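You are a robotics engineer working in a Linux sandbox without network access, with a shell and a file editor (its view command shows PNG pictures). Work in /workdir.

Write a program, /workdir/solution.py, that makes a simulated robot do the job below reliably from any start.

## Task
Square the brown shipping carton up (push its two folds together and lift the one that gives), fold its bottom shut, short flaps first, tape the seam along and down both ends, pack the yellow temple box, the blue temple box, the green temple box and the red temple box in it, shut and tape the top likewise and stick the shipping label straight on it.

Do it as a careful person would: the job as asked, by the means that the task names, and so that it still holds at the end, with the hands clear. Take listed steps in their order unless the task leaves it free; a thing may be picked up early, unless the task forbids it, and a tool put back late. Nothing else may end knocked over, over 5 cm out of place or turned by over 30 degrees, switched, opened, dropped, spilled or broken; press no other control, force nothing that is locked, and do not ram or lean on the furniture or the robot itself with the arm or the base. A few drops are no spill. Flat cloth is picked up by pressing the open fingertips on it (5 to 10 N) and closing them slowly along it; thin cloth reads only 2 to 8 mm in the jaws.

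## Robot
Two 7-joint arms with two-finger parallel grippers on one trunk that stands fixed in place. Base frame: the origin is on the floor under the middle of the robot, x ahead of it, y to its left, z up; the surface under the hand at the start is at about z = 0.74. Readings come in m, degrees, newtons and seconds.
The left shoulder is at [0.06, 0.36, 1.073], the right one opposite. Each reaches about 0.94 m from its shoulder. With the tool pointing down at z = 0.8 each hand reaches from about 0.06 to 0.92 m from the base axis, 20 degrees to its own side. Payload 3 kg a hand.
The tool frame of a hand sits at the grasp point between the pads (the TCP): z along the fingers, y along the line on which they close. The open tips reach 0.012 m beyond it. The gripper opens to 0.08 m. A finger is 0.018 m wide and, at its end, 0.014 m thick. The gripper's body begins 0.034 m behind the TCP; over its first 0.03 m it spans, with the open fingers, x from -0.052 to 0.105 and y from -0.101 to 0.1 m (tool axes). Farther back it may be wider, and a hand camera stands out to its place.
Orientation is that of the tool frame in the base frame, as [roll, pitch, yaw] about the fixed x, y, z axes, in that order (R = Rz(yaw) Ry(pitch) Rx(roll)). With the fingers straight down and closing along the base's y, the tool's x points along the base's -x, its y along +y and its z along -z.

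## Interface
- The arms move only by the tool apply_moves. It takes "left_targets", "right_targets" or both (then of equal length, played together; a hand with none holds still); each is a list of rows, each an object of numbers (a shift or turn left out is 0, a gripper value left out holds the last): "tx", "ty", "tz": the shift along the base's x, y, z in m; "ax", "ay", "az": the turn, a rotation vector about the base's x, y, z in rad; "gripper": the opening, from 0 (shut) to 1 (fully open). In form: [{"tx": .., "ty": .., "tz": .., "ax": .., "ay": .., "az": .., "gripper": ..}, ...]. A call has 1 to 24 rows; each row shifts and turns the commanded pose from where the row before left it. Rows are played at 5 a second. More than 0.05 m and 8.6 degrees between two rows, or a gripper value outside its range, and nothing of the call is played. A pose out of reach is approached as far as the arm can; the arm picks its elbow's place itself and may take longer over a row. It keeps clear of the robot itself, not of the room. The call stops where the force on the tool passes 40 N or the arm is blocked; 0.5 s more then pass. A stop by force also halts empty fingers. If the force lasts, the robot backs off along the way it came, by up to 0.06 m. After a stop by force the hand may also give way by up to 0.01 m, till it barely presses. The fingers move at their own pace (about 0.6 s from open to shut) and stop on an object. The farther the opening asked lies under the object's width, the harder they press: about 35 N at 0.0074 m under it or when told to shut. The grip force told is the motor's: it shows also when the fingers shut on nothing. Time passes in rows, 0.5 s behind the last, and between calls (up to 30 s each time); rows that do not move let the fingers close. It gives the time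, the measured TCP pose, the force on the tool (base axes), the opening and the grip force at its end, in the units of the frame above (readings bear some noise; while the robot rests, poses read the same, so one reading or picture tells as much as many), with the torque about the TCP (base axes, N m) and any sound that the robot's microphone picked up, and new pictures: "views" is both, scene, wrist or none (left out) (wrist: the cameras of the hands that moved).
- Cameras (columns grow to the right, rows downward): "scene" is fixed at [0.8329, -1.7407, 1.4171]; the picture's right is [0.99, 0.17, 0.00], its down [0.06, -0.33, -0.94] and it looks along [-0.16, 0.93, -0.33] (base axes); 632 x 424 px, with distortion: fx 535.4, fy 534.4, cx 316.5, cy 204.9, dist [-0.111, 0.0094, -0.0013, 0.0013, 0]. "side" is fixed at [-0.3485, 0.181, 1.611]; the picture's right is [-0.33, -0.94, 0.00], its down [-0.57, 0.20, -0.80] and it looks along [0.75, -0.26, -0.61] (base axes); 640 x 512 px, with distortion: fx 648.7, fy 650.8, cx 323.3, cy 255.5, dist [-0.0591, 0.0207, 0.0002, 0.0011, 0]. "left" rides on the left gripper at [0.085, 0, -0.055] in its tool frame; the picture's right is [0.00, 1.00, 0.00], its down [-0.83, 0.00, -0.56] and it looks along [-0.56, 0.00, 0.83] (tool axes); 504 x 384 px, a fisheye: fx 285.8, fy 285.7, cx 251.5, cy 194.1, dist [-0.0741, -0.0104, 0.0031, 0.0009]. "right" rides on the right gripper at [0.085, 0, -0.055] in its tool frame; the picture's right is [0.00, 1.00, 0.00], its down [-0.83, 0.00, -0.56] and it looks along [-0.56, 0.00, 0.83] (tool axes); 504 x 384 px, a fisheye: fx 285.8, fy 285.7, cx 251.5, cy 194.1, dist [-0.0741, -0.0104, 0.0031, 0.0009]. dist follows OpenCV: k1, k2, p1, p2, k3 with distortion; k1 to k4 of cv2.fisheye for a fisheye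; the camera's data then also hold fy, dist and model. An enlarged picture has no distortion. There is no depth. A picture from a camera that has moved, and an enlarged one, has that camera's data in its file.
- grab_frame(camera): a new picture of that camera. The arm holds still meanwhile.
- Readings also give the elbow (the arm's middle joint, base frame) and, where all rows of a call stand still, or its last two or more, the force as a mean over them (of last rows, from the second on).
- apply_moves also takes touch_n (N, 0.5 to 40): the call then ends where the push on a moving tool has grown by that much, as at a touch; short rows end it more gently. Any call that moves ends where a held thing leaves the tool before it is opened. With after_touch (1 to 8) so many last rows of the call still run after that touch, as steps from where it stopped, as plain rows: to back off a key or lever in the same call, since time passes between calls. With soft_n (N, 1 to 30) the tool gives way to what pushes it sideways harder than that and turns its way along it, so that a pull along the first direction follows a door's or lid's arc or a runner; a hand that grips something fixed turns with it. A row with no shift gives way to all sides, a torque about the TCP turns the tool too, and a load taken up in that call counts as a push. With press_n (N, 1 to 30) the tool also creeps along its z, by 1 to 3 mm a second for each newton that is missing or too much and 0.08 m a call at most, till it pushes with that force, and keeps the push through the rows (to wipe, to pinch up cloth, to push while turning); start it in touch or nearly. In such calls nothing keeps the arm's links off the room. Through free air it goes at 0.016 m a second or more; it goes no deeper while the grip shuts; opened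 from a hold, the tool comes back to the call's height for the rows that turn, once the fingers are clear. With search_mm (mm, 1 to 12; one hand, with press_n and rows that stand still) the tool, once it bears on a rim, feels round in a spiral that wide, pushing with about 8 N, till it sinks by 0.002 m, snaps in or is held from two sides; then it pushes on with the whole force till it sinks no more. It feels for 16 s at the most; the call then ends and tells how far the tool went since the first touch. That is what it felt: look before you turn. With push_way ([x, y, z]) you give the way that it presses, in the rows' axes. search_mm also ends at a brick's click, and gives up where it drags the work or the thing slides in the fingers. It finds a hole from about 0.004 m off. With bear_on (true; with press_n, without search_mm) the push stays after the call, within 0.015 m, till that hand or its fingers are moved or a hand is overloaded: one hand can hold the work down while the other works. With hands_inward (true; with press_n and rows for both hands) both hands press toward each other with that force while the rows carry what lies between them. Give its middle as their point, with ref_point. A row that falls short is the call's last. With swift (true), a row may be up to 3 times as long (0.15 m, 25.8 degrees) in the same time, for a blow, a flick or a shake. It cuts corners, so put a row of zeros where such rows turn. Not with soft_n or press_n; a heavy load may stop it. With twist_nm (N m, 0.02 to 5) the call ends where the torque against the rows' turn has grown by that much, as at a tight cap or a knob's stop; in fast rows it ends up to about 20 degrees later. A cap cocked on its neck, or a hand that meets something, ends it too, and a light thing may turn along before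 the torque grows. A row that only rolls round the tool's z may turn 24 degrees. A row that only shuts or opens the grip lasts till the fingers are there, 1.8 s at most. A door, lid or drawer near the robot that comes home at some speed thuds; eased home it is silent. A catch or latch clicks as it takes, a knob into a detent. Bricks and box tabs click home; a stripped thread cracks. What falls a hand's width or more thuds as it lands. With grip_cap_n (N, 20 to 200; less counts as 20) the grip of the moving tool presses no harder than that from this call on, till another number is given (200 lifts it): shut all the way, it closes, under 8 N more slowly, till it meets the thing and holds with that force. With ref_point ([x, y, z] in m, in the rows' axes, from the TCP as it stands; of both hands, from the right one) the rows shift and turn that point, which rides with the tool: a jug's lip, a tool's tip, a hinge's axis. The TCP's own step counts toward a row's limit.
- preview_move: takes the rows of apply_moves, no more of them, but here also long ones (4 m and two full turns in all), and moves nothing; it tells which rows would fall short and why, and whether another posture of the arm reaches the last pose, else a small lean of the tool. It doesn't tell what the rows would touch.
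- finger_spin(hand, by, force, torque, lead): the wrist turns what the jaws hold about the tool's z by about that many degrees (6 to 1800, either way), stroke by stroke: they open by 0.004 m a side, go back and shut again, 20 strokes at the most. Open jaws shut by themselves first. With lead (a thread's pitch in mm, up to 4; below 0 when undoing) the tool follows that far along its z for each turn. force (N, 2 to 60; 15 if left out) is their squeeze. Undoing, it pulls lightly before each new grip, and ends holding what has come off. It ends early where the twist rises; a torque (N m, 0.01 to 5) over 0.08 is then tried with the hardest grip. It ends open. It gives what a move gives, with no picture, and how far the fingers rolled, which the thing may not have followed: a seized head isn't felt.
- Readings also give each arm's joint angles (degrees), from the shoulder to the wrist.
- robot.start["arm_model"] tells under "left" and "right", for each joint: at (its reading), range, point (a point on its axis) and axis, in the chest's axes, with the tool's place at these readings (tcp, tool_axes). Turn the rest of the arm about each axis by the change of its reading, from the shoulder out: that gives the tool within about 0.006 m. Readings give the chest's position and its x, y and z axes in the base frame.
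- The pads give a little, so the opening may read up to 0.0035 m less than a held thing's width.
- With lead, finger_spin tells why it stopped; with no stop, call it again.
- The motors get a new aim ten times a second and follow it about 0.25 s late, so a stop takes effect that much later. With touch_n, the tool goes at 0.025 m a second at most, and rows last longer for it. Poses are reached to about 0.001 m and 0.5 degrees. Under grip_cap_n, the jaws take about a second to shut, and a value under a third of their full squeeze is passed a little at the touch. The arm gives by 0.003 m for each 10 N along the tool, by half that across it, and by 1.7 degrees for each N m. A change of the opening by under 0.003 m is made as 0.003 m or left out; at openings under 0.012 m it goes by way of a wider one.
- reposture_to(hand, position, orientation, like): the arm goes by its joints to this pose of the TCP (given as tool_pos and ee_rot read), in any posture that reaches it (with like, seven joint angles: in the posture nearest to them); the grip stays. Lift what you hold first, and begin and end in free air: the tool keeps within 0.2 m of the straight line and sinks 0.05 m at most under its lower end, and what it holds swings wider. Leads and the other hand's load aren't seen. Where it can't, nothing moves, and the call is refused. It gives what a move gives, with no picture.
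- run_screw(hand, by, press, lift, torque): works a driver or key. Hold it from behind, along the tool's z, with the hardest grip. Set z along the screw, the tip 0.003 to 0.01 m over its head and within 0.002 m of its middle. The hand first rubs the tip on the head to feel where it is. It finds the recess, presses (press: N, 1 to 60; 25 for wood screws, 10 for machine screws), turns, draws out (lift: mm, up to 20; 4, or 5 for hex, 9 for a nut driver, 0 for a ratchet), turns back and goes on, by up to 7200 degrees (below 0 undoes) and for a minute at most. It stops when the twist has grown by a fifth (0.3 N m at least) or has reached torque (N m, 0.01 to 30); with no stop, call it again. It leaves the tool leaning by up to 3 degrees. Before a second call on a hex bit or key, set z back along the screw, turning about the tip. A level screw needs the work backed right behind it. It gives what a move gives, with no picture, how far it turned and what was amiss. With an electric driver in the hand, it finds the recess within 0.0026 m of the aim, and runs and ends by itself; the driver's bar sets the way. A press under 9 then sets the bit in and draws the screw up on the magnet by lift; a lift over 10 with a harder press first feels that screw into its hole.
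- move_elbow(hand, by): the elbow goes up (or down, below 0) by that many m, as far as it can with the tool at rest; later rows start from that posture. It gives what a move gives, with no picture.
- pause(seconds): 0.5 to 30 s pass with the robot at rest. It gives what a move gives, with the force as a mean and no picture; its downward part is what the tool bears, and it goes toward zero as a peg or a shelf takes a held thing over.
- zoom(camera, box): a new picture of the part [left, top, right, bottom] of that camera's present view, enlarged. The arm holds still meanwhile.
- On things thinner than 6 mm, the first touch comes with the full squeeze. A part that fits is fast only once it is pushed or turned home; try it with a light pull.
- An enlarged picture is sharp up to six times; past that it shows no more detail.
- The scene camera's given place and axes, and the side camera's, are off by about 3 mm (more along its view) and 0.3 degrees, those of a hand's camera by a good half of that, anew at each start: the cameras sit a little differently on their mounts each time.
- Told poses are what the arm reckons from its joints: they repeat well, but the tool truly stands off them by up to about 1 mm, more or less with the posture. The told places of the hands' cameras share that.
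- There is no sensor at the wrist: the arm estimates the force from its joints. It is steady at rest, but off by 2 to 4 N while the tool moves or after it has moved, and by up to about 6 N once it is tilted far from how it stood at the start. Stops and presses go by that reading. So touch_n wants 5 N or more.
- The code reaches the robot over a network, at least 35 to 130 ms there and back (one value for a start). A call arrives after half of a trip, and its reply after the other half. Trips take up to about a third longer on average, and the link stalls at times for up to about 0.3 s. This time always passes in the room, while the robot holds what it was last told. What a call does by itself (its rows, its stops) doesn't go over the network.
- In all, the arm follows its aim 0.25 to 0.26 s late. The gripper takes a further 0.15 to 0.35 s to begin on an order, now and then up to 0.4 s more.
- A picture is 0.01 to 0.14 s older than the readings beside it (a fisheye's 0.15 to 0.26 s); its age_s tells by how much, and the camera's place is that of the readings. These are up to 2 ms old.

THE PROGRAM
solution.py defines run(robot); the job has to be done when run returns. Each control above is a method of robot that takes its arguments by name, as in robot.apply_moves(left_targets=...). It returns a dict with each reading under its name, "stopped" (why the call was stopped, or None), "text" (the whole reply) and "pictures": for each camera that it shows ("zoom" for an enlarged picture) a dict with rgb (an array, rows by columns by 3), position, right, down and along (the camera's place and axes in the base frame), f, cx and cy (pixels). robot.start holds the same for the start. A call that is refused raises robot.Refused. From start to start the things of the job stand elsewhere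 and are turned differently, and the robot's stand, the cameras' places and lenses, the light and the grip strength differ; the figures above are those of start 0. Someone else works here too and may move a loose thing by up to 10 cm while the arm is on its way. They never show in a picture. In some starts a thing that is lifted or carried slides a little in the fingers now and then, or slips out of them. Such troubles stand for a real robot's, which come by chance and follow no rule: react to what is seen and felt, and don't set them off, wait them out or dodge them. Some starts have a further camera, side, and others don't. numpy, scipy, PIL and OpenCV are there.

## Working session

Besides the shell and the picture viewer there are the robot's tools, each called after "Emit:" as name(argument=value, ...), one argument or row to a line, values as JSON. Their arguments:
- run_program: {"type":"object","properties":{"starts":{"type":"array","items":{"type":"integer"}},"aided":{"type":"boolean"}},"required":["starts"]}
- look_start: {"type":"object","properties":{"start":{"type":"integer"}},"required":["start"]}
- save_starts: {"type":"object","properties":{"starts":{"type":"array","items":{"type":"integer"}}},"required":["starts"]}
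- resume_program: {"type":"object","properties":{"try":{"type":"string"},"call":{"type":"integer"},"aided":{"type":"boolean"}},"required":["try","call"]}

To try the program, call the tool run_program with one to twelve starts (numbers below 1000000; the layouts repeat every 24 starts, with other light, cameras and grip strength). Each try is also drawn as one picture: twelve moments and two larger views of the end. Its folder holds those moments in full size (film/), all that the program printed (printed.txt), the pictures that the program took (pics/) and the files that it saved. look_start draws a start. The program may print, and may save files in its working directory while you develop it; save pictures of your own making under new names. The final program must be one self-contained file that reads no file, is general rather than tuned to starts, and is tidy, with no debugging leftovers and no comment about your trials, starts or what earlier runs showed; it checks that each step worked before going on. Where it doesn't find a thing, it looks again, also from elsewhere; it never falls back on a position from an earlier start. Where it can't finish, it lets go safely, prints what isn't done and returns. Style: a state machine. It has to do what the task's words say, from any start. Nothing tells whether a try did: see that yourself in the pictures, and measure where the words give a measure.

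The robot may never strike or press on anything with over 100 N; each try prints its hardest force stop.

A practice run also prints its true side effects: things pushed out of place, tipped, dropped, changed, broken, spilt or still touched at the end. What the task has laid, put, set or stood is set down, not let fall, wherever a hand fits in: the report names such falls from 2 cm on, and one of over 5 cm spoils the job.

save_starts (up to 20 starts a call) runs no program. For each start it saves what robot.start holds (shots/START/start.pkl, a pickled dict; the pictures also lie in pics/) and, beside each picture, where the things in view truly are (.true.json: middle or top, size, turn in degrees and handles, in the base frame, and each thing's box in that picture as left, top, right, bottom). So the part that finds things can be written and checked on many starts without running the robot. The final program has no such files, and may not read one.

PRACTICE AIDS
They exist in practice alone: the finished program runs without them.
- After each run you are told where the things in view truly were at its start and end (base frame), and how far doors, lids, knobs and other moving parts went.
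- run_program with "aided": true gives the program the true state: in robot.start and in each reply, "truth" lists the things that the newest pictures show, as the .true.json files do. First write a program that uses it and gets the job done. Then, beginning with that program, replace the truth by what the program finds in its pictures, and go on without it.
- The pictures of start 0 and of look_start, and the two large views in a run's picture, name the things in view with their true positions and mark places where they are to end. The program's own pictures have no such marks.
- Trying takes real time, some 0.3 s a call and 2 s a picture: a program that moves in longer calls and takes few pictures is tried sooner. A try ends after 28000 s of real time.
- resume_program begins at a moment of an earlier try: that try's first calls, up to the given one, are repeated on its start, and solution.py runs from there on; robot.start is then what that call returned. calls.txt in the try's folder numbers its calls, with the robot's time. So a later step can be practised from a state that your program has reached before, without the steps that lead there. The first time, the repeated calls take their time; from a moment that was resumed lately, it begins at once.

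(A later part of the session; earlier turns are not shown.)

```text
truly, parts that move: brown shipping carton left bottom flap turns from 90 (shut) to 0 (open) degrees: 0 at the start, -0.9 to 129.1 on the way, 89.7 at the end; brown shipping carton front bottom flap turns from 90 (shut) to 0 (open) degrees: 0 at the start, -1.5 to 90.3 on the way, 90 at the end; brown shipping carton back bottom flap turns from 90 (shut) to 0 (open) degrees: 0 at the start, -5 to 90.3 on the way, 90 at the end; brown shipping carton left wall turns from 90 (shut) to 0 (open) degrees: 2 at the start, 2 to 132.6 on the way, 87.8 at the end; brown shipping carton right bottom flap turns from 90 (shut) to 0 (open) degrees: -0 at the start, -0.7 to 131.7 on the way, 89.7 at the end; brown shipping carton back wall turns from 90 (shut) to 0 (open) degrees: 178 at the start, 47.4 to 178 on the way, 92.2 at the end; brown shipping carton right wall turns from 90 (shut) to 0 (open) degrees: 2 at the start, 2 to 132.6 on the way, 87.8 at the end; brown shipping carton left top flap turns from 90 (shut) to 0 (open) degrees: 0 at the start, -0.9 to 133 on the way, 89.9 at the end
491 end None real=1247 [] {'take_gun': 2, 'pick_box': 4}

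start 127: the program ran to its end; ended at 1061 s after 501 calls; force stops 0; side effects: none; picture: runs/085_start127/film.png
truly, at the start (base frame, m): brown shipping carton middle [0.645, -0.168, 0.742], turned -45.0 degrees; yellow temple box middle [0.457, -0.094, 0.757], turned 47.0 degrees; brown shipping carton inside top [0.613, -0.2, 0.828], turned -45.0 degrees; blue temple box middle [0.4, -0.018, 0.757], turned -88.0 degrees; green temple box middle [0.564, 0.012, 0.757], turned 46.0 degrees; red temple box middle [0.507, 0.069, 0.757], turned 43.0 degrees; shipping label middle [0.634, 0.139, 0.815], turned -45.0 degrees; brown shipping carton front bottom flap middle [0.579, -0.235, 0.742], turned to 0.0 degrees (shut 90.0, open 0.0); brown shipping carton left bottom flap middle [0.556, -0.207, 0.749], turned to 0.0 degrees (shut 90.0, open 0.0); brown shipping carton back bottom flap middle [0.699, -0.355, 0.752], turned to 0.0 degrees (shut 90.0, open 0.0); brown shipping carton right bottom flap middle [0.726, -0.377, 0.745], turned to -0.0 degrees (shut 90.0, open 0.0); brown shipping carton left wall middle [0.62, -0.143, 0.749], turned to 2.0 degrees (shut 90.0, open 0.0); label feeder middle [0.653, 0.158, 0.777], turned -45.0 degrees; brown shipping carton back wall middle [0.765, -0.288, 0.752], turned to 178.0 degrees (shut 90.0, open 0.0); brown shipping carton right wall middle [0.79, -0.313, 0.745], turned to 2.0 degrees (shut 90.0, open 0.0); brown shipping carton left top flap middle [0.684, -0.08, 0.749], turned to 0.0 degrees (shut 90.0, open 0.0)
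truly, at the end (base frame, m): brown shipping carton middle [0.699, -0.182, 0.792], turned -62.0 degrees; yellow temple box middle [0.589, -0.135, 0.764], turned 33.0 degrees; brown shipping carton inside top [0.622, -0.223, 0.748], turned -62.0 degrees; blue temple box middle [0.684, -0.301, 0.764], turned -153.0 degrees; green temple box middle [0.614, -0.169, 0.764], turned -147.0 degrees; red temple box middle [0.647, -0.234, 0.762], turned 30.0 degrees; shipping label middle [0.668, -0.218, 0.845], turned 29.0 degrees; brown shipping carton right top flap middle [0.66, -0.296, 0.839], turned to 89.9 degrees (shut 90.0, open 0.0); brown shipping carton back top flap middle [0.587, -0.25, 0.843], turned to 90.0 degrees (shut 90.0, open 0.0); brown shipping carton back wall middle [0.549, -0.27, 0.792], turned to 92.3 degrees (shut 90.0, open 0.0); brown shipping carton right wall middle [0.682, -0.333, 0.792], turned to 87.7 degrees (shut 90.0, open 0.0); brown shipping carton front top flap middle [0.661, -0.202, 0.843], turned to 90.1 degrees (shut 90.0, open 0.0)
truly, parts that move: brown shipping carton front bottom flap turns from 90 (shut) to 0 (open) degrees: 0 at the start, -1.5 to 90.3 on the way, 90 at the end; brown shipping carton left bottom flap turns from 90 (shut) to 0 (open) degrees: 0 at the start, -0.1 to 129.9 on the way, 89.7 at the end; brown shipping carton back bottom flap turns from 90 (shut) to 0 (open) degrees: 0 at the start, -5.1 to 90.3 on the way, 90 at the end; brown shipping carton right bottom flap turns from 90 (shut) to 0 (open) degrees: -0 at the start, -0.1 to 129.8 on the way, 89.7 at the end; brown shipping carton left wall turns from 90 (shut) to 0 (open) degrees: 2 at the start, 2 to 131.4 on the way, 87.7 at the end;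 brown shipping carton back wall turns from 90 (shut) to 0 (open) degrees: 178 at the start, 48.6 to 178 on the way, 92.3 at the end; brown shipping carton right wall turns from 90 (shut) to 0 (open) degrees: 2 at the start, 2 to 131.4 on the way, 87.7 at the end; brown shipping carton left top flap turns from 90 (shut) to 0 (open) degrees: 0 at the start, -0.7 to 131.5 on the way, 89.9 at the end
501 end None real=1228 [] {'take_gun': 2, 'pick_box': 4}

start 123: the program ran to its end; ended at 1060 s after 510 calls; force stops 0; side effects: none; picture: runs/085_start123/film.png
truly, at the start (base frame, m): brown shipping carton middle [0.645, -0.168, 0.742], turned -45.0 degrees; yellow temple box middle [0.457, -0.094, 0.757], turned 47.0 degrees; brown shipping carton inside top [0.613, -0.2, 0.828], turned -45.0 degrees; blue temple box middle [0.401, -0.038, 0.757], turned 43.0 degrees; green temple box middle [0.564, 0.012, 0.757], turned 46.0 degrees; red temple box middle [0.507, 0.068, 0.757], turned 43.0 degrees; shipping label middle [0.634, 0.139, 0.815], turned -45.0 degrees; label feeder middle [0.653, 0.158, 0.777], turned -45.0 degrees; brown shipping carton front bottom flap middle [0.578, -0.235, 0.742], turned to 0.0 degrees (shut 90.0, open 0.0); brown shipping carton back bottom flap middle [0.699, -0.355, 0.752], turned to 0.0 degrees (shut 90.0, open 0.0); brown shipping carton left bottom flap middle [0.556, -0.207, 0.749], turned to 0.0 degrees (shut 90.0, open 0.0); brown shipping carton right bottom flap middle [0.726, -0.377, 0.745], turned to -0.0 degrees (shut 90.0, open 0.0); brown shipping carton back wall middle [0.765, -0.289, 0.752], turned to 178.0 degrees (shut 90.0, open 0.0); brown shipping carton left wall middle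 [0.62, -0.144, 0.749], turned to 2.0 degrees (shut 90.0, open 0.0); brown shipping carton right wall middle [0.79, -0.314, 0.745], turned to 2.0 degrees (shut 90.0, open 0.0); brown shipping carton left top flap middle [0.684, -0.08, 0.749], turned to 0.0 degrees (shut 90.0, open 0.0)
truly, at the end (base frame, m): brown shipping carton middle [0.699, -0.18, 0.792], turned -61.0 degrees; yellow temple box middle [0.59, -0.131, 0.764], turned -149.0 degrees; brown shipping carton inside top [0.623, -0.222, 0.748], turned -61.0 degrees; blue temple box middle [0.684, -0.3, 0.764], turned 28.0 degrees; green temple box middle [0.611, -0.168, 0.764], turned 31.0 degrees; red temple box middle [0.647, -0.231, 0.762], turned 30.0 degrees; shipping label middle [0.668, -0.218, 0.845], turned 28.0 degrees; brown shipping carton right top flap middle [0.661, -0.294, 0.839], turned to 89.9 degrees (shut 90.0, open 0.0); brown shipping carton back top flap middle [0.588, -0.249, 0.843], turned to 90.0 degrees (shut 90.0, open 0.0); brown shipping carton back wall middle [0.55, -0.269, 0.792], turned to 92.2 degrees (shut 90.0, open 0.0); brown shipping carton right wall middle [0.683, -0.332, 0.792], turned to 87.8 degrees (shut 90.0, open 0.0); brown shipping carton front top flap middle [0.661, -0.201, 0.843], turned to 90.2 degrees (shut 90.0, open 0.0)
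truly, parts that move: brown shipping carton front bottom flap turns from 90 (shut) to 0 (open) degrees: 0 at the start, -1.4 to 90.3 on the way, 90 at the end; brown shipping carton back bottom flap turns from 90 (shut) to 0 (open) degrees: 0 at the start, -5.4 to 90.3 on the way, 90 at the end; brown shipping carton left bottom flap turns from 90 (shut) to 0 (open) degrees: 0 at the start, -0.3 to 128.9 on the way, 89.7 at the end; brown shipping carton right bottom flap turns from 90 (shut) to 0 (open) degrees: -0 at the start, -1.3 to 130.8 on the way, 89.7 at the end; brown shipping carton back wall turns from 90 (shut) to 0 (open) degrees: 178 at the start, 48.6 to 178 on the way, 92.2 at the end; brown shipping carton left wall turns from 90 (shut) to 0 (open) degrees: 2 at the start, 2 to 131.4 on the way, 87.8 at the end; brown shipping carton right wall turns from 90 (shut) to 0 (open) degrees: 2 at the start, 2 to 131.4 on the way, 87.8 at the end; brown shipping carton left top flap turns from 90 (shut) to 0 (open) degrees: 0 at the start, -0.6 to 131.5 on the way, 89.9 at the end
510 end None real=1267 [] {'take_gun': 2, 'pick_box': 4}

start 122: the program ran to its end; ended at 1082 s after 509 calls; force stops 0; side effects: none; picture: runs/085_start122/film.png
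truly, at the start (base frame, m): brown shipping carton middle [0.645, -0.168, 0.742], turned -45.0 degrees; yellow temple box middle [0.473, -0.083, 0.757], turned -141.0 degrees; brown shipping carton inside top [0.613, -0.2, 0.828], turned -45.0 degrees; blue temple box middle [0.378, -0.023, 0.757], turned -103.0 degrees; green temple box middle [0.564, 0.012, 0.757], turned 46.0 degrees; red temple box middle [0.538, 0.08, 0.757], turned -135.0 degrees; shipping label middle [0.634, 0.139, 0.815], turned -45.0 degrees; label feeder middle [0.653, 0.158, 0.777], turned -45.0 degrees; brown shipping carton front bottom flap middle [0.578, -0.235, 0.742], turned to 0.0 degrees (shut 90.0, open 0.0); brown shipping carton left bottom flap middle [0.556, -0.207, 0.749], turned to 0.0 degrees (shut 90.0, open 0.0); brown shipping carton back bottom flap middle [0.699, -0.355, 0.752], turned to 0.0 degrees (shut 90.0, open 0.0); brown shipping carton left wall middle [0.62, -0.144, 0.749], turned to 2.0 degrees (shut 90.0, open 0.0); brown shipping carton back wall middle [0.765, -0.289, 0.752], turned to 178.0 degrees (shut 90.0, open 0.0); brown shipping carton right bottom flap middle [0.726, -0.377, 0.745], turned to -0.0 degrees (shut 90.0, open 0.0); brown shipping carton right wall middle [0.79, -0.314, 0.745], turned to 2.0 degrees (shut 90.0, open 0.0); brown shipping carton left top flap middle [0.684, -0.08, 0.749], turned to 0.0 degrees (shut 90.0, open 0.0)
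truly, at the end (base frame, m): brown shipping carton middle [0.7, -0.179, 0.792], turned -61.0 degrees; yellow temple box middle [0.591, -0.134, 0.764], turned -145.0 degrees; brown shipping carton inside top [0.624, -0.221, 0.748], turned -61.0 degrees; blue temple box middle [0.682, -0.3, 0.764], turned -153.0 degrees; green temple box middle [0.664, -0.263, 0.764], turned 27.0 degrees; red temple box middle [0.635, -0.204, 0.762], turned 28.0 degrees; shipping label middle [0.669, -0.219, 0.845], turned 28.0 degrees; brown shipping carton right top flap middle [0.662, -0.293, 0.839], turned to 89.9 degrees (shut 90.0, open 0.0); brown shipping carton back top flap middle [0.588, -0.247, 0.843], turned to 90.0 degrees (shut 90.0, open 0.0); brown shipping carton back wall middle [0.55, -0.267, 0.792], turned to 91.9 degrees (shut 90.0, open 0.0); brown shipping carton right wall middle [0.684, -0.33, 0.792], turned to 88.1 degrees (shut 90.0, open 0.0); brown shipping carton front top flap middle [0.662, -0.2, 0.843], turned to 90.2 degrees (shut 90.0, open 0.0)
truly, parts that move: brown shipping carton front bottom flap turns from 90 (shut) to 0 (open) degrees: 0 at the start, -1.5 to 90.3 on the way, 90 at the end; brown shipping carton left bottom flap turns from 90 (shut) to 0 (open) degrees: 0 at the start, -0.5 to 127.7 on the way, 89.7 at the end; brown shipping carton back bottom flap turns from 90 (shut) to 0 (open) degrees: 0 at the start, -5.2 to 90.3 on the way, 90 at the end; brown shipping carton left wall turns from 90 (shut) to 0 (open) degrees: 2 at the start, 2 to 131.2 on the way, 88.1 at the end; brown shipping carton back wall turns from 90 (shut) to 0 (open) degrees: 178 at the start, 48.8 to 178 on the way, 91.9 at the end; brown shipping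 carton right bottom flap turns from 90 (shut) to 0 (open) degrees: -0 at the start, -0.3 to 130.7 on the way, 89.7 at the end; brown shipping carton right wall turns from 90 (shut) to 0 (open) degrees: 2 at the start, 2 to 131.2 on the way, 88.1 at the end; brown shipping carton left top flap turns from 90 (shut) to 0 (open) degrees: 0 at the start, -1 to 132.2 on the way, 89.9 at the end
292 TROUBLE pick_box stopped in row 5 (right hand): the held thing left the tool; the commanded pose is now the measured one ['pick_box:1549', 'move:692']
509 end None real=1251 [] {'take_gun': 2, 'pick_box': 5}

start 124: the program ran to its end; ended at 1020 s after 492 calls; force stops 0; side effects: none; picture: runs/085_start124/film.png
truly, at the start (base frame, m): brown shipping carton middle [0.63, -0.195, 0.742], turned -51.0 degrees; yellow temple box middle [0.438, -0.14, 0.757], turned 46.0 degrees; brown shipping carton inside top [0.595, -0.223, 0.828], turned -51.0 degrees; blue temple box middle [0.366, -0.04, 0.757], turned 153.0 degrees; green temple box middle [0.527, -0.033, 0.757], turned 39.0 degrees; red temple box middle [0.476, 0.018, 0.757], turned -125.0 degrees; shipping label middle [0.616, 0.08, 0.815], turned -42.0 degrees; label feeder middle [0.633, 0.099, 0.777], turned -42.0 degrees; brown shipping carton back bottom flap middle [0.663, -0.386, 0.752], turned to 0.0 degrees (shut 90.0, open 0.0); brown shipping carton front bottom flap middle [0.556, -0.254, 0.742], turned to 0.0 degrees (shut 90.0, open 0.0); brown shipping carton left bottom flap middle [0.538, -0.224, 0.749], turned to 0.0 degrees (shut 90.0, open 0.0); brown shipping carton right bottom flap middle [0.688, -0.411, 0.745], turned to -0.0 degrees (shut 90.0, open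 0.0); brown shipping carton back wall middle [0.736, -0.328, 0.752], turned to 178.0 degrees (shut 90.0, open 0.0); brown shipping carton left wall middle [0.608, -0.168, 0.749], turned to 2.0 degrees (shut 90.0, open 0.0); brown shipping carton right wall middle [0.758, -0.355, 0.745], turned to 2.0 degrees (shut 90.0, open 0.0); brown shipping carton left top flap middle [0.678, -0.111, 0.749], turned to 0.0 degrees (shut 90.0, open 0.0)
truly, at the end (base frame, m): brown shipping carton middle [0.666, -0.215, 0.792], turned -61.0 degrees; yellow temple box middle [0.553, -0.171, 0.764], turned 34.0 degrees; brown shipping carton inside top [0.59, -0.257, 0.748], turned -61.0 degrees; blue temple box middle [0.648, -0.333, 0.764], turned 27.0 degrees; green temple box middle [0.577, -0.206, 0.764], turned 35.0 degrees; red temple box middle [0.614, -0.266, 0.762], turned -149.0 degrees; shipping label middle [0.64, -0.257, 0.845], turned 29.0 degrees; brown shipping carton right top flap middle [0.628, -0.329, 0.839], turned to 89.9 degrees (shut 90.0, open 0.0); brown shipping carton back top flap middle [0.555, -0.284, 0.843], turned to 90.0 degrees (shut 90.0, open 0.0); brown shipping carton back wall middle [0.517, -0.305, 0.792], turned to 92.2 degrees (shut 90.0, open 0.0); brown shipping carton right wall middle [0.651, -0.366, 0.792], turned to 87.8 degrees (shut 90.0, open 0.0); brown shipping carton front top flap middle [0.628, -0.236, 0.843], turned to 90.2 degrees (shut 90.0, open 0.0); brown shipping carton left top flap middle [0.554, -0.19, 0.839], turned to 89.9 degrees (shut 90.0, open 0.0); brown shipping carton right bottom flap middle [0.628, -0.329, 0.745], turned to 89.7 degrees (shut 90.0, open 0.0); brown shipping carton back bottom flap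 middle [0.555, -0.284, 0.742], turned to 90.0 degrees (shut 90.0, open 0.0)
truly, parts that move: brown shipping carton back bottom flap turns from 90 (shut) to 0 (open) degrees: 0 at the start, -5.2 to 90.3 on the way, 90 at the end; brown shipping carton front bottom flap turns from 90 (shut) to 0 (open) degrees: 0 at the start, -1.4 to 90.3 on the way, 90 at the end; brown shipping carton left bottom flap turns from 90 (shut) to 0 (open) degrees: 0 at the start, -0.3 to 132.6 on the way, 89.7 at the end; brown shipping carton right bottom flap turns from 90 (shut) to 0 (open) degrees: -0 at the start, -0.5 to 130.7 on the way, 89.7 at the end; brown shipping carton back wall turns from 90 (shut) to 0 (open) degrees: 178 at the start, 47.2 to 178 on the way, 92.2 at the end; brown shipping carton left wall turns from 90 (shut) to 0 (open) degrees: 2 at the start, 2 to 132.8 on the way, 87.8 at the end; brown shipping carton right wall turns from 90 (shut) to 0 (open) degrees: 2 at the start, 2 to 132.8 on the way, 87.8 at the end; brown shipping carton left top flap turns from 90 (shut) to 0 (open) degrees: 0 at the start, -0.9 to 131.5 on the way, 89.9 at the end
492 end None real=1245 [] {'take_gun': 2, 'pick_box': 4}

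start 125: the program ran to its end; ended at 1075 s after 508 calls; force stops 0; side effects: none; picture: runs/085_start125/film.png
truly, at the start (base frame, m): brown shipping carton middle [0.602, -0.241, 0.742], turned -36.0 degrees; yellow temple box middle [0.492, -0.093, 0.757], turned 49.0 degrees; brown shipping carton inside top [0.576, -0.277, 0.828], turned -36.0 degrees; blue temple box middle [0.384, -0.05, 0.757], turned 55.0 degrees; green temple box middle [0.571, 0.023, 0.757], turned -160.0 degrees; red temple box middle [0.501, 0.105, 0.757], turned -163.0 degrees; shipping label middle [0.656, 0.141, 0.815], turned -48.0 degrees; label feeder middle [0.676, 0.158, 0.777], turned -48.0 degrees; brown shipping carton left bottom flap middle [0.521, -0.294, 0.749], turned to 0.0 degrees (shut 90.0, open 0.0); brown shipping carton front bottom flap middle [0.547, -0.317, 0.742], turned to 0.0 degrees (shut 90.0, open 0.0); brown shipping carton left wall middle [0.573, -0.221, 0.749], turned to 2.0 degrees (shut 90.0, open 0.0); brown shipping carton back bottom flap middle [0.685, -0.416, 0.752], turned to 0.0 degrees (shut 90.0, open 0.0); brown shipping carton back wall middle [0.74, -0.34, 0.752], turned to 178.0 degrees (shut 90.0, open 0.0); brown shipping carton left top flap middle [0.626, -0.148, 0.749], turned to 0.0 degrees (shut 90.0, open 0.0); brown shipping carton front top flap middle [0.656, -0.165, 0.742], turned to 0.0 degrees (shut 90.0, open 0.0); brown shipping carton right bottom flap middle [0.716, -0.433, 0.745], turned to -0.0 degrees (shut 90.0, open 0.0)
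truly, at the end (base frame, m): brown shipping carton middle [0.693, -0.19, 0.792], turned -60.0 degrees; yellow temple box middle [0.585, -0.148, 0.764], turned 32.0 degrees; brown shipping carton inside top [0.618, -0.233, 0.748], turned -60.0 degrees; blue temple box middle [0.681, -0.311, 0.764], turned 30.0 degrees; green temple box middle [0.661, -0.274, 0.764], turned -150.0 degrees; red temple box middle [0.624, -0.213, 0.762], turned -148.0 degrees; shipping label middle [0.663, -0.227, 0.845], turned 31.0 degrees; brown shipping carton back top flap middle [0.583, -0.26, 0.843], turned to 90.0 degrees (shut 90.0, open 0.0); brown shipping carton right top flap middle [0.658, -0.304, 0.839], turned to 89.9 degrees (shut 90.0, open 0.0); brown shipping carton back wall middle [0.545, -0.281, 0.792], turned to 91.7 degrees (shut 90.0, open 0.0); brown shipping carton right wall middle [0.681, -0.341, 0.792], turned to 88.3 degrees (shut 90.0, open 0.0); brown shipping carton front top flap middle [0.655, -0.211, 0.843], turned to 90.2 degrees (shut 90.0, open 0.0); brown shipping carton left top flap middle [0.58, -0.167, 0.839], turned to 89.9 degrees (shut 90.0, open 0.0)
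truly, parts that move: brown shipping carton left bottom flap turns from 90 (shut) to 0 (open) degrees: 0 at the start, -0.5 to 131.7 on the way, 89.7 at the end; brown shipping carton front bottom flap turns from 90 (shut) to 0 (open) degrees: 0 at the start, -1.2 to 90.3 on the way, 90 at the end; brown shipping carton left wall turns from 90 (shut) to 0 (open) degrees: 2 at the start, 2 to 132 on the way, 88.3 at the end; brown shipping carton back bottom flap turns from 90 (shut) to 0 (open) degrees: 0 at the start, -5 to 90.3 on the way, 90 at the end; brown shipping carton back wall turns from 90 (shut) to 0 (open) degrees: 178 at the start, 48 to 178 on the way, 91.7 at the end; brown shipping carton left top flap turns from 90 (shut) to 0 (open) degrees: 0 at the start, -0.3 to 132.9 on the way, 89.9 at the end; brown shipping carton front top flap turns from 90 (shut) to 0 (open) degrees: 0 at the start, -1.5 to 90.4 on the way, 90.2 at the end; brown shipping carton right bottom flap turns from 90 (shut) to 0 (open) degrees: -0 at the start, -0 to 132.4 on the way, 89.7 at the end
235 TROUBLE pick_box the blue box is not in the jaws ['pick_box:1550', 'require:759']
508 end None real=1254 [] {'take_gun': 2, 'pick_box': 5}

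start 120: the program ran to its end; ended at 1051 s after 513 calls; force stops 1, the hardest at 40 N; side effects: none; picture: runs/085_start120/film.png
truly, at the start (base frame, m): brown shipping carton middle [0.6, -0.251, 0.742], turned -34.0 degrees; yellow temple box middle [0.392, -0.103, 0.757], turned 36.0 degrees; brown shipping carton inside top [0.575, -0.288, 0.828], turned -34.0 degrees; blue temple box middle [0.375, -0.013, 0.757], turned 55.0 degrees; green temple box middle [0.531, -0.035, 0.757], turned 52.0 degrees; red temple box middle [0.486, 0.065, 0.757], turned -86.0 degrees; shipping label middle [0.595, 0.126, 0.815], turned -38.0 degrees; brown shipping carton left bottom flap middle [0.52, -0.306, 0.749], turned to 0.0 degrees (shut 90.0, open 0.0); brown shipping carton front bottom flap middle [0.547, -0.329, 0.742], turned to 0.0 degrees (shut 90.0, open 0.0); brown shipping carton left wall middle [0.57, -0.231, 0.749], turned to 2.0 degrees (shut 90.0, open 0.0); label feeder middle [0.611, 0.146, 0.777], turned -38.0 degrees; brown shipping carton back bottom flap middle [0.688, -0.423, 0.752], turned to 0.0 degrees (shut 90.0, open 0.0); brown shipping carton left top flap middle [0.621, -0.157, 0.749], turned to 0.0 degrees (shut 90.0, open 0.0); brown shipping carton front top flap middle [0.652, -0.173, 0.742], turned to 0.0 degrees (shut 90.0, open 0.0); brown shipping carton back wall middle [0.741, -0.346, 0.752], turned to 178.0 degrees (shut 90.0, open 0.0); brown shipping carton right bottom flap middle [0.72, -0.44, 0.745], turned to -0.0 degrees (shut 90.0, open 0.0)
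truly, at the end (base frame, m): brown shipping carton middle [0.664, -0.217, 0.792], turned -61.0 degrees; yellow temple box middle [0.554, -0.17, 0.764], turned 33.0 degrees; brown shipping carton inside top [0.588, -0.26, 0.748], turned -61.0 degrees; blue temple box middle [0.651, -0.337, 0.764], turned 28.0 degrees; green temple box middle [0.576, -0.206, 0.764], turned 33.0 degrees; red temple box middle [0.614, -0.268, 0.762], turned -149.0 degrees; shipping label middle [0.636, -0.255, 0.845], turned 30.0 degrees; brown shipping carton right top flap middle [0.627, -0.332, 0.839], turned to 89.9 degrees (shut 90.0, open 0.0); brown shipping carton back top flap middle [0.553, -0.286, 0.843], turned to 90.0 degrees (shut 90.0, open 0.0); brown shipping carton back wall middle [0.515, -0.307, 0.792], turned to 92.1 degrees (shut 90.0, open 0.0); brown shipping carton right wall middle [0.649, -0.369, 0.792], turned to 87.9 degrees (shut 90.0, open 0.0); brown shipping carton front top flap middle [0.627, -0.238, 0.843], turned to 90.2 degrees (shut 90.0, open 0.0); brown shipping carton left top flap middle [0.553, -0.193, 0.839], turned to 89.9 degrees (shut 90.0, open 0.0); brown shipping carton back bottom flap middle [0.553, -0.286, 0.742], turned to 90.0 degrees (shut 90.0, open 0.0)
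truly, parts that move: brown shipping carton left bottom flap turns from 90 (shut) to 0 (open) degrees: 0 at the start, -0.5 to 132.7 on the way, 89.7 at the end; brown shipping carton front bottom flap turns from 90 (shut) to 0 (open) degrees: 0 at the start, -1.3 to 90.3 on the way, 90 at the end; brown shipping carton left wall turns from 90 (shut) to 0 (open) degrees: 2 at the start, 2 to 132 on the way, 87.9 at the end; brown shipping carton back bottom flap turns from 90 (shut) to 0 (open) degrees: 0 at the start, -5.1 to 90.3 on the way, 90 at the end; brown shipping carton left top flap turns from 90 (shut) to 0 (open) degrees: 0 at the start, -0.6 to 131.5 on the way, 89.9 at the end; brown shipping carton front top flap turns from 90 (shut) to 0 (open) degrees: 0 at the start, -2.7 to 90.4 on the way, 90.2 at the end; brown shipping carton back wall turns from 90 (shut) to 0 (open) degrees: 178 at the start, 48 to 178 on the way, 92.1 at the end; brown shipping carton right bottom flap turns from 90 (shut) to 0 (open) degrees: -0 at the start, -0.2 to 131 on the way, 89.7 at the end
194 TROUBLE turn_over stopped in row 6 (left hand): the force on the tool passed its limit at 40 N (the readings are from after the stop); the commanded ['turn_over:1462', 'unclamp:1434']
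513 end None real=1236 [] {'take_gun': 2, 'pick_box': 5, 'shift_box': 1}

start 128: the program ran to its end; ended at 514 s after 253 calls; force stops 3, the hardest at 40 N; side effects: ship yellow is still touched; picture: runs/085_start128/film.png
truly, at the start (base frame, m): brown shipping carton middle [0.645, -0.239, 0.742], turned -45.0 degrees; yellow temple box middle [0.457, -0.165, 0.757], turned 47.0 degrees; brown shipping carton inside top [0.613, -0.271, 0.828], turned -45.0 degrees; blue temple box middle [0.378, -0.091, 0.757], turned 20.0 degrees; green temple box middle [0.564, -0.059, 0.757], turned 46.0 degrees; red temple box middle [0.507, -0.002, 0.757], turned 43.0 degrees; shipping label middle [0.634, 0.069, 0.815], turned -45.0 degrees; label feeder middle [0.653, 0.087, 0.777], turned -45.0 degrees; brown shipping carton left bottom flap middle [0.556, -0.278, 0.749], turned to 0.0 degrees (shut 90.0, open 0.0); brown shipping carton front bottom flap middle [0.579, -0.305, 0.742], turned to 0.0 degrees (shut 90.0, open 0.0); brown shipping carton left wall middle [0.62, -0.214, 0.749], turned to 2.0 degrees (shut 90.0, open 0.0); brown shipping carton back bottom flap middle [0.699, -0.425, 0.752], turned to 0.0 degrees (shut 90.0, open 0.0); brown shipping carton right bottom flap middle [0.726, -0.448, 0.745], turned to -0.0 degrees (shut 90.0, open 0.0); brown shipping carton back wall middle [0.765, -0.359, 0.752], turned to 178.0 degrees (shut 90.0, open 0.0); brown shipping carton left top flap middle [0.684, -0.151, 0.749], turned to 0.0 degrees (shut 90.0, open 0.0); brown shipping carton front top flap middle [0.711, -0.173, 0.742], turned to 0.0 degrees (shut 90.0, open 0.0)
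truly, at the end (base frame, m): brown shipping carton middle [0.64, -0.347, 0.742], turned -79.0 degrees; yellow temple box middle [0.494, -0.503, 1.127], turned 20.0 degrees; brown shipping carton inside top [0.596, -0.356, 0.828], turned -79.0 degrees; blue temple box middle [0.378, -0.091, 0.757], turned 20.0 degrees; green temple box middle [0.564, -0.059, 0.757], turned 46.0 degrees; red temple box middle [0.507, -0.002, 0.757], turned 43.0 degrees; shipping label middle [0.634, 0.069, 0.815], turned -45.0 degrees; brown shipping carton back wall middle [0.641, -0.353, 0.915], turned to 92.2 degrees (shut 90.0, open 0.0); brown shipping carton back bottom flap middle [0.592, -0.363, 0.872], turned to 90.1 degrees (shut 90.0, open 0.0); brown shipping carton right bottom flap middle [0.61, -0.437, 0.83], turned to 89.8 degrees (shut 90.0, open 0.0); brown shipping carton right wall middle [0.665, -0.47, 0.829], turned to 87.8 degrees (shut 90.0, open 0.0); brown shipping carton back top flap middle [0.732, -0.335, 0.905], turned to 14.5 degrees (shut 90.0, open 0.0); brown shipping carton left bottom flap middle [0.579, -0.282, 0.827], turned to 89.8 degrees (shut 90.0, open 0.0); brown shipping carton front bottom flap middle [0.59, -0.357, 0.785], turned to 90.1 degrees (shut 90.0, open 0.0); brown shipping carton right top flap middle [0.753, -0.452, 0.828], turned to 0.0 degrees (shut 90.0, open 0.0); brown shipping carton left wall middle [0.617, -0.231, 0.829], turned to 87.8 degrees (shut 90.0, open 0.0)
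truly, parts that move: brown shipping carton left bottom flap turns from 90 (shut) to 0 (open) degrees: 0 at the start, -0.2 to 130.9 on the way, 89.8 at the end; brown shipping carton front bottom flap turns from 90 (shut) to 0 (open) degrees: 0 at the start, -1.4 to 90.3 on the way, 90.1 at the end; brown shipping carton left wall turns from 90 (shut) to 0 (open) degrees: 2 at the start, 2 to 132.2 on the way, 87.8 at the end; brown shipping carton back bottom flap turns from 90 (shut) to 0 (open) degrees: 0 at the start, -5 to 90.3 on the way, 90.1 at the end; brown shipping carton right bottom flap turns from 90 (shut) to 0 (open) degrees: -0 at the start, -0.1 to 131.9 on the way, 89.8 at the end; brown shipping carton back wall turns from 90 (shut) to 0 (open) degrees: 178 at the start, 47.8 to 178 on the way, 92.2 at the end; brown shipping carton left top flap turns from 90 (shut) to 0 (open) degrees: 0 at the start, -0.5 to 1.6 on the way, 1.4 at the end; brown shipping carton front top flap turns from 90 (shut) to 0 (open) degrees: 0 at the start, -0.3 to 1.3 on the way, 1.3 at the end
214 TROUBLE place_box the standing carton is not where it was ['place_box:1630', 'see:1955']
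231 TROUBLE pick_box stopped in row 4 (right hand): the held thing left the tool; the commanded pose is now the measured one ['pick_box:1549', 'move:692']
247 TROUBLE place_box the hand does not pass between the flaps ['place_box:1632', 'enter:1614']
248 TROUBLE recover_packing stopped in row 3 (right hand): the force on the tool passed its limit at 40 N (the readings are from after the stop); the commande ['recover_packing:1684', 'leave:1617']
249 TROUBLE recover_packing stopped in row 3 (right hand): the force on the tool passed its limit at 40 N (the readings are from after the stop); the commande ['recover_packing:1684', 'leave:1617']
253 end None real=715 ['pack the boxes', 'fold its top', 'tape its top', 'put the tape gun back', 'stick the label on straight'] {'take_gun': 1, 'pick_box': 3, 'shift_box': 1}

start 133: the program ran to its end; ended at 1034 s after 503 calls; force stops 0; side effects: none; picture: runs/085_start133/film.png
truly, at the start (base frame, m): brown shipping carton middle [0.574, -0.239, 0.742], turned -45.0 degrees; yellow temple box middle [0.404, -0.193, 0.757], turned 51.0 degrees; brown shipping carton inside top [0.543, -0.271, 0.828], turned -45.0 degrees; blue temple box middle [0.284, -0.128, 0.757], turned 143.0 degrees; green temple box middle [0.493, -0.059, 0.757], turned 46.0 degrees; red temple box middle [0.436, -0.002, 0.757], turned 43.0 degrees; shipping label middle [0.564, 0.069, 0.815], turned -45.0 degrees; label feeder middle [0.582, 0.087, 0.777], turned -45.0 degrees; brown shipping carton left bottom flap middle [0.486, -0.278, 0.749], turned to 0.0 degrees (shut 90.0, open 0.0); brown shipping carton front bottom flap middle [0.508, -0.305, 0.742], turned to 0.0 degrees (shut 90.0, open 0.0); brown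 shipping carton back bottom flap middle [0.628, -0.425, 0.752], turned to 0.0 degrees (shut 90.0, open 0.0); brown shipping carton left wall middle [0.549, -0.214, 0.749], turned to 2.0 degrees (shut 90.0, open 0.0); brown shipping carton left top flap middle [0.613, -0.151, 0.749], turned to 0.0 degrees (shut 90.0, open 0.0); brown shipping carton right bottom flap middle [0.656, -0.448, 0.745], turned to -0.0 degrees (shut 90.0, open 0.0); brown shipping carton back wall middle [0.694, -0.359, 0.752], turned to 178.0 degrees (shut 90.0, open 0.0); brown shipping carton front top flap middle [0.641, -0.173, 0.742], turned to 0.0 degrees (shut 90.0, open 0.0)
truly, at the end (base frame, m): brown shipping carton middle [0.631, -0.251, 0.792], turned -61.0 degrees; yellow temple box middle [0.524, -0.206, 0.764], turned 33.0 degrees; brown shipping carton inside top [0.556, -0.293, 0.748], turned -61.0 degrees; blue temple box middle [0.617, -0.371, 0.764], turned 28.0 degrees; green temple box middle [0.598, -0.334, 0.764], turned -152.0 degrees; red temple box middle [0.562, -0.271, 0.762], turned 31.0 degrees; shipping label middle [0.603, -0.288, 0.845], turned 29.0 degrees; brown shipping carton right top flap middle [0.594, -0.365, 0.839], turned to 89.9 degrees (shut 90.0, open 0.0); brown shipping carton back top flap middle [0.52, -0.319, 0.843], turned to 90.0 degrees (shut 90.0, open 0.0); brown shipping carton right wall middle [0.616, -0.402, 0.792], turned to 88.2 degrees (shut 90.0, open 0.0); brown shipping carton back wall middle [0.482, -0.34, 0.792], turned to 91.8 degrees (shut 90.0, open 0.0); brown shipping carton front top flap middle [0.594, -0.272, 0.843], turned to 90.2 degrees (shut 90.0, open 0.0); brown shipping carton left top flap middle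 [0.52, -0.226, 0.839], turned to 89.9 degrees (shut 90.0, open 0.0); brown shipping carton back bottom flap middle [0.52, -0.319, 0.742], turned to 90.0 degrees (shut 90.0, open 0.0)
truly, parts that move: brown shipping carton left bottom flap turns from 90 (shut) to 0 (open) degrees: 0 at the start, -0.3 to 130.9 on the way, 89.7 at the end; brown shipping carton front bottom flap turns from 90 (shut) to 0 (open) degrees: 0 at the start, -1.4 to 90.3 on the way, 90 at the end; brown shipping carton back bottom flap turns from 90 (shut) to 0 (open) degrees: 0 at the start, -5.1 to 90.3 on the way, 90 at the end; brown shipping carton left wall turns from 90 (shut) to 0 (open) degrees: 2 at the start, 2 to 131.6 on the way, 88.2 at the end; brown shipping carton left top flap turns from 90 (shut) to 0 (open) degrees: 0 at the start, -0.7 to 133.3 on the way, 89.9 at the end; brown shipping carton right bottom flap turns from 90 (shut) to 0 (open) degrees: -0 at the start, -0 to 131.3 on the way, 89.7 at the end; brown shipping carton back wall turns from 90 (shut) to 0 (open) degrees: 178 at the start, 48.4 to 178 on the way, 91.8 at the end; brown shipping carton front top flap turns from 90 (shut) to 0 (open) degrees: 0 at the start, -3.5 to 90.3 on the way, 90.2 at the end
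503 end None real=1271 [] {'take_gun': 2, 'pick_box': 4}

start 143: the program ran to its end; ended at 1036 s after 508 calls; force stops 0; side effects: none; picture: runs/085_start143/film.png
truly, at the start (base frame, m): brown shipping carton middle [0.563, -0.256, 0.742], turned -31.0 degrees; yellow temple box middle [0.42, -0.161, 0.757], turned 46.0 degrees; brown shipping carton inside top [0.54, -0.294, 0.828], turned -31.0 degrees; blue temple box middle [0.345, -0.053, 0.757], turned 41.0 degrees; green temple box middle [0.529, -0.051, 0.757], turned 49.0 degrees; red temple box middle [0.47, 0.061, 0.757], turned -21.0 degrees; shipping label middle [0.571, 0.098, 0.815], turned -47.0 degrees; label feeder middle [0.59, 0.116, 0.777], turned -47.0 degrees; brown shipping carton back bottom flap middle [0.66, -0.425, 0.752], turned to 0.0 degrees (shut 90.0, open 0.0); brown shipping carton front bottom flap middle [0.515, -0.336, 0.742], turned to 0.0 degrees (shut 90.0, open 0.0); brown shipping carton left bottom flap middle [0.487, -0.315, 0.749], turned to 0.0 degrees (shut 90.0, open 0.0); brown shipping carton right bottom flap middle [0.692, -0.439, 0.745], turned to -0.0 degrees (shut 90.0, open 0.0); brown shipping carton back wall middle [0.709, -0.344, 0.752], turned to 178.0 degrees (shut 90.0, open 0.0); brown shipping carton left wall middle [0.533, -0.238, 0.749], turned to 2.0 degrees (shut 90.0, open 0.0); brown shipping carton right wall middle [0.739, -0.363, 0.745], turned to 2.0 degrees (shut 90.0, open 0.0); brown shipping carton back top flap middle [0.757, -0.264, 0.752], turned to 0.0 degrees (shut 90.0, open 0.0)
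truly, at the end (base frame, m): brown shipping carton middle [0.663, -0.218, 0.792], turned -61.0 degrees; yellow temple box middle [0.554, -0.173, 0.764], turned 34.0 degrees; brown shipping carton inside top [0.587, -0.261, 0.748], turned -61.0 degrees; blue temple box middle [0.651, -0.338, 0.764], turned 29.0 degrees; green temple box middle [0.629, -0.302, 0.764], turned 29.0 degrees; red temple box middle [0.594, -0.24, 0.762], turned 31.0 degrees; shipping label middle [0.635, -0.255, 0.845], turned 29.0 degrees; brown shipping carton right top flap middle [0.626, -0.332, 0.839], turned to 89.9 degrees (shut 90.0, open 0.0); brown shipping carton back top flap middle [0.551, -0.286, 0.843], turned to 90.0 degrees (shut 90.0, open 0.0); brown shipping carton back wall middle [0.514, -0.307, 0.792], turned to 91.4 degrees (shut 90.0, open 0.0); brown shipping carton right wall middle [0.648, -0.369, 0.792], turned to 88.6 degrees (shut 90.0, open 0.0); brown shipping carton front top flap middle [0.625, -0.239, 0.843], turned to 90.2 degrees (shut 90.0, open 0.0); brown shipping carton left top flap middle [0.551, -0.194, 0.839], turned to 89.9 degrees (shut 90.0, open 0.0); brown shipping carton right bottom flap middle [0.626, -0.332, 0.745], turned to 89.7 degrees (shut 90.0, open 0.0); brown shipping carton back bottom flap middle [0.551, -0.286, 0.742], turned to 90.0 degrees (shut 90.0, open 0.0)
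truly, parts that move: brown shipping carton back bottom flap turns from 90 (shut) to 0 (open) degrees: 0 at the start, -5.1 to 90.3 on the way, 90 at the end; brown shipping carton front bottom flap turns from 90 (shut) to 0 (open) degrees: 0 at the start, -1.4 to 90.3 on the way, 90 at the end; brown shipping carton left bottom flap turns from 90 (shut) to 0 (open) degrees: 0 at the start, 0 to 130.2 on the way, 89.7 at the end; brown shipping carton right bottom flap turns from 90 (shut) to 0 (open) degrees: -0 at the start, -0.3 to 131.3 on the way, 89.7 at the end; brown shipping carton back wall turns from 90 (shut) to 0 (open) degrees: 178 at the start, 45 to 178 on the way, 91.4 at the end; brown shipping carton left wall turns from 90 (shut) to 0 (open) degrees: 2 at the start, 2 to 135 on the way, 88.6 at the end; brown shipping carton right wall turns from 90 (shut) to 0 (open) degrees: 2 at the start, 2 to 135 on the way, 88.6 at the end; brown shipping carton back top flap turns from 90 (shut) to 0 (open) degrees: 0 at the start, -1.2 to 90.3 on the way, 90 at the end
508 end None real=1239 [] {'take_gun': 2, 'pick_box': 5, 'shift_box': 1}
```

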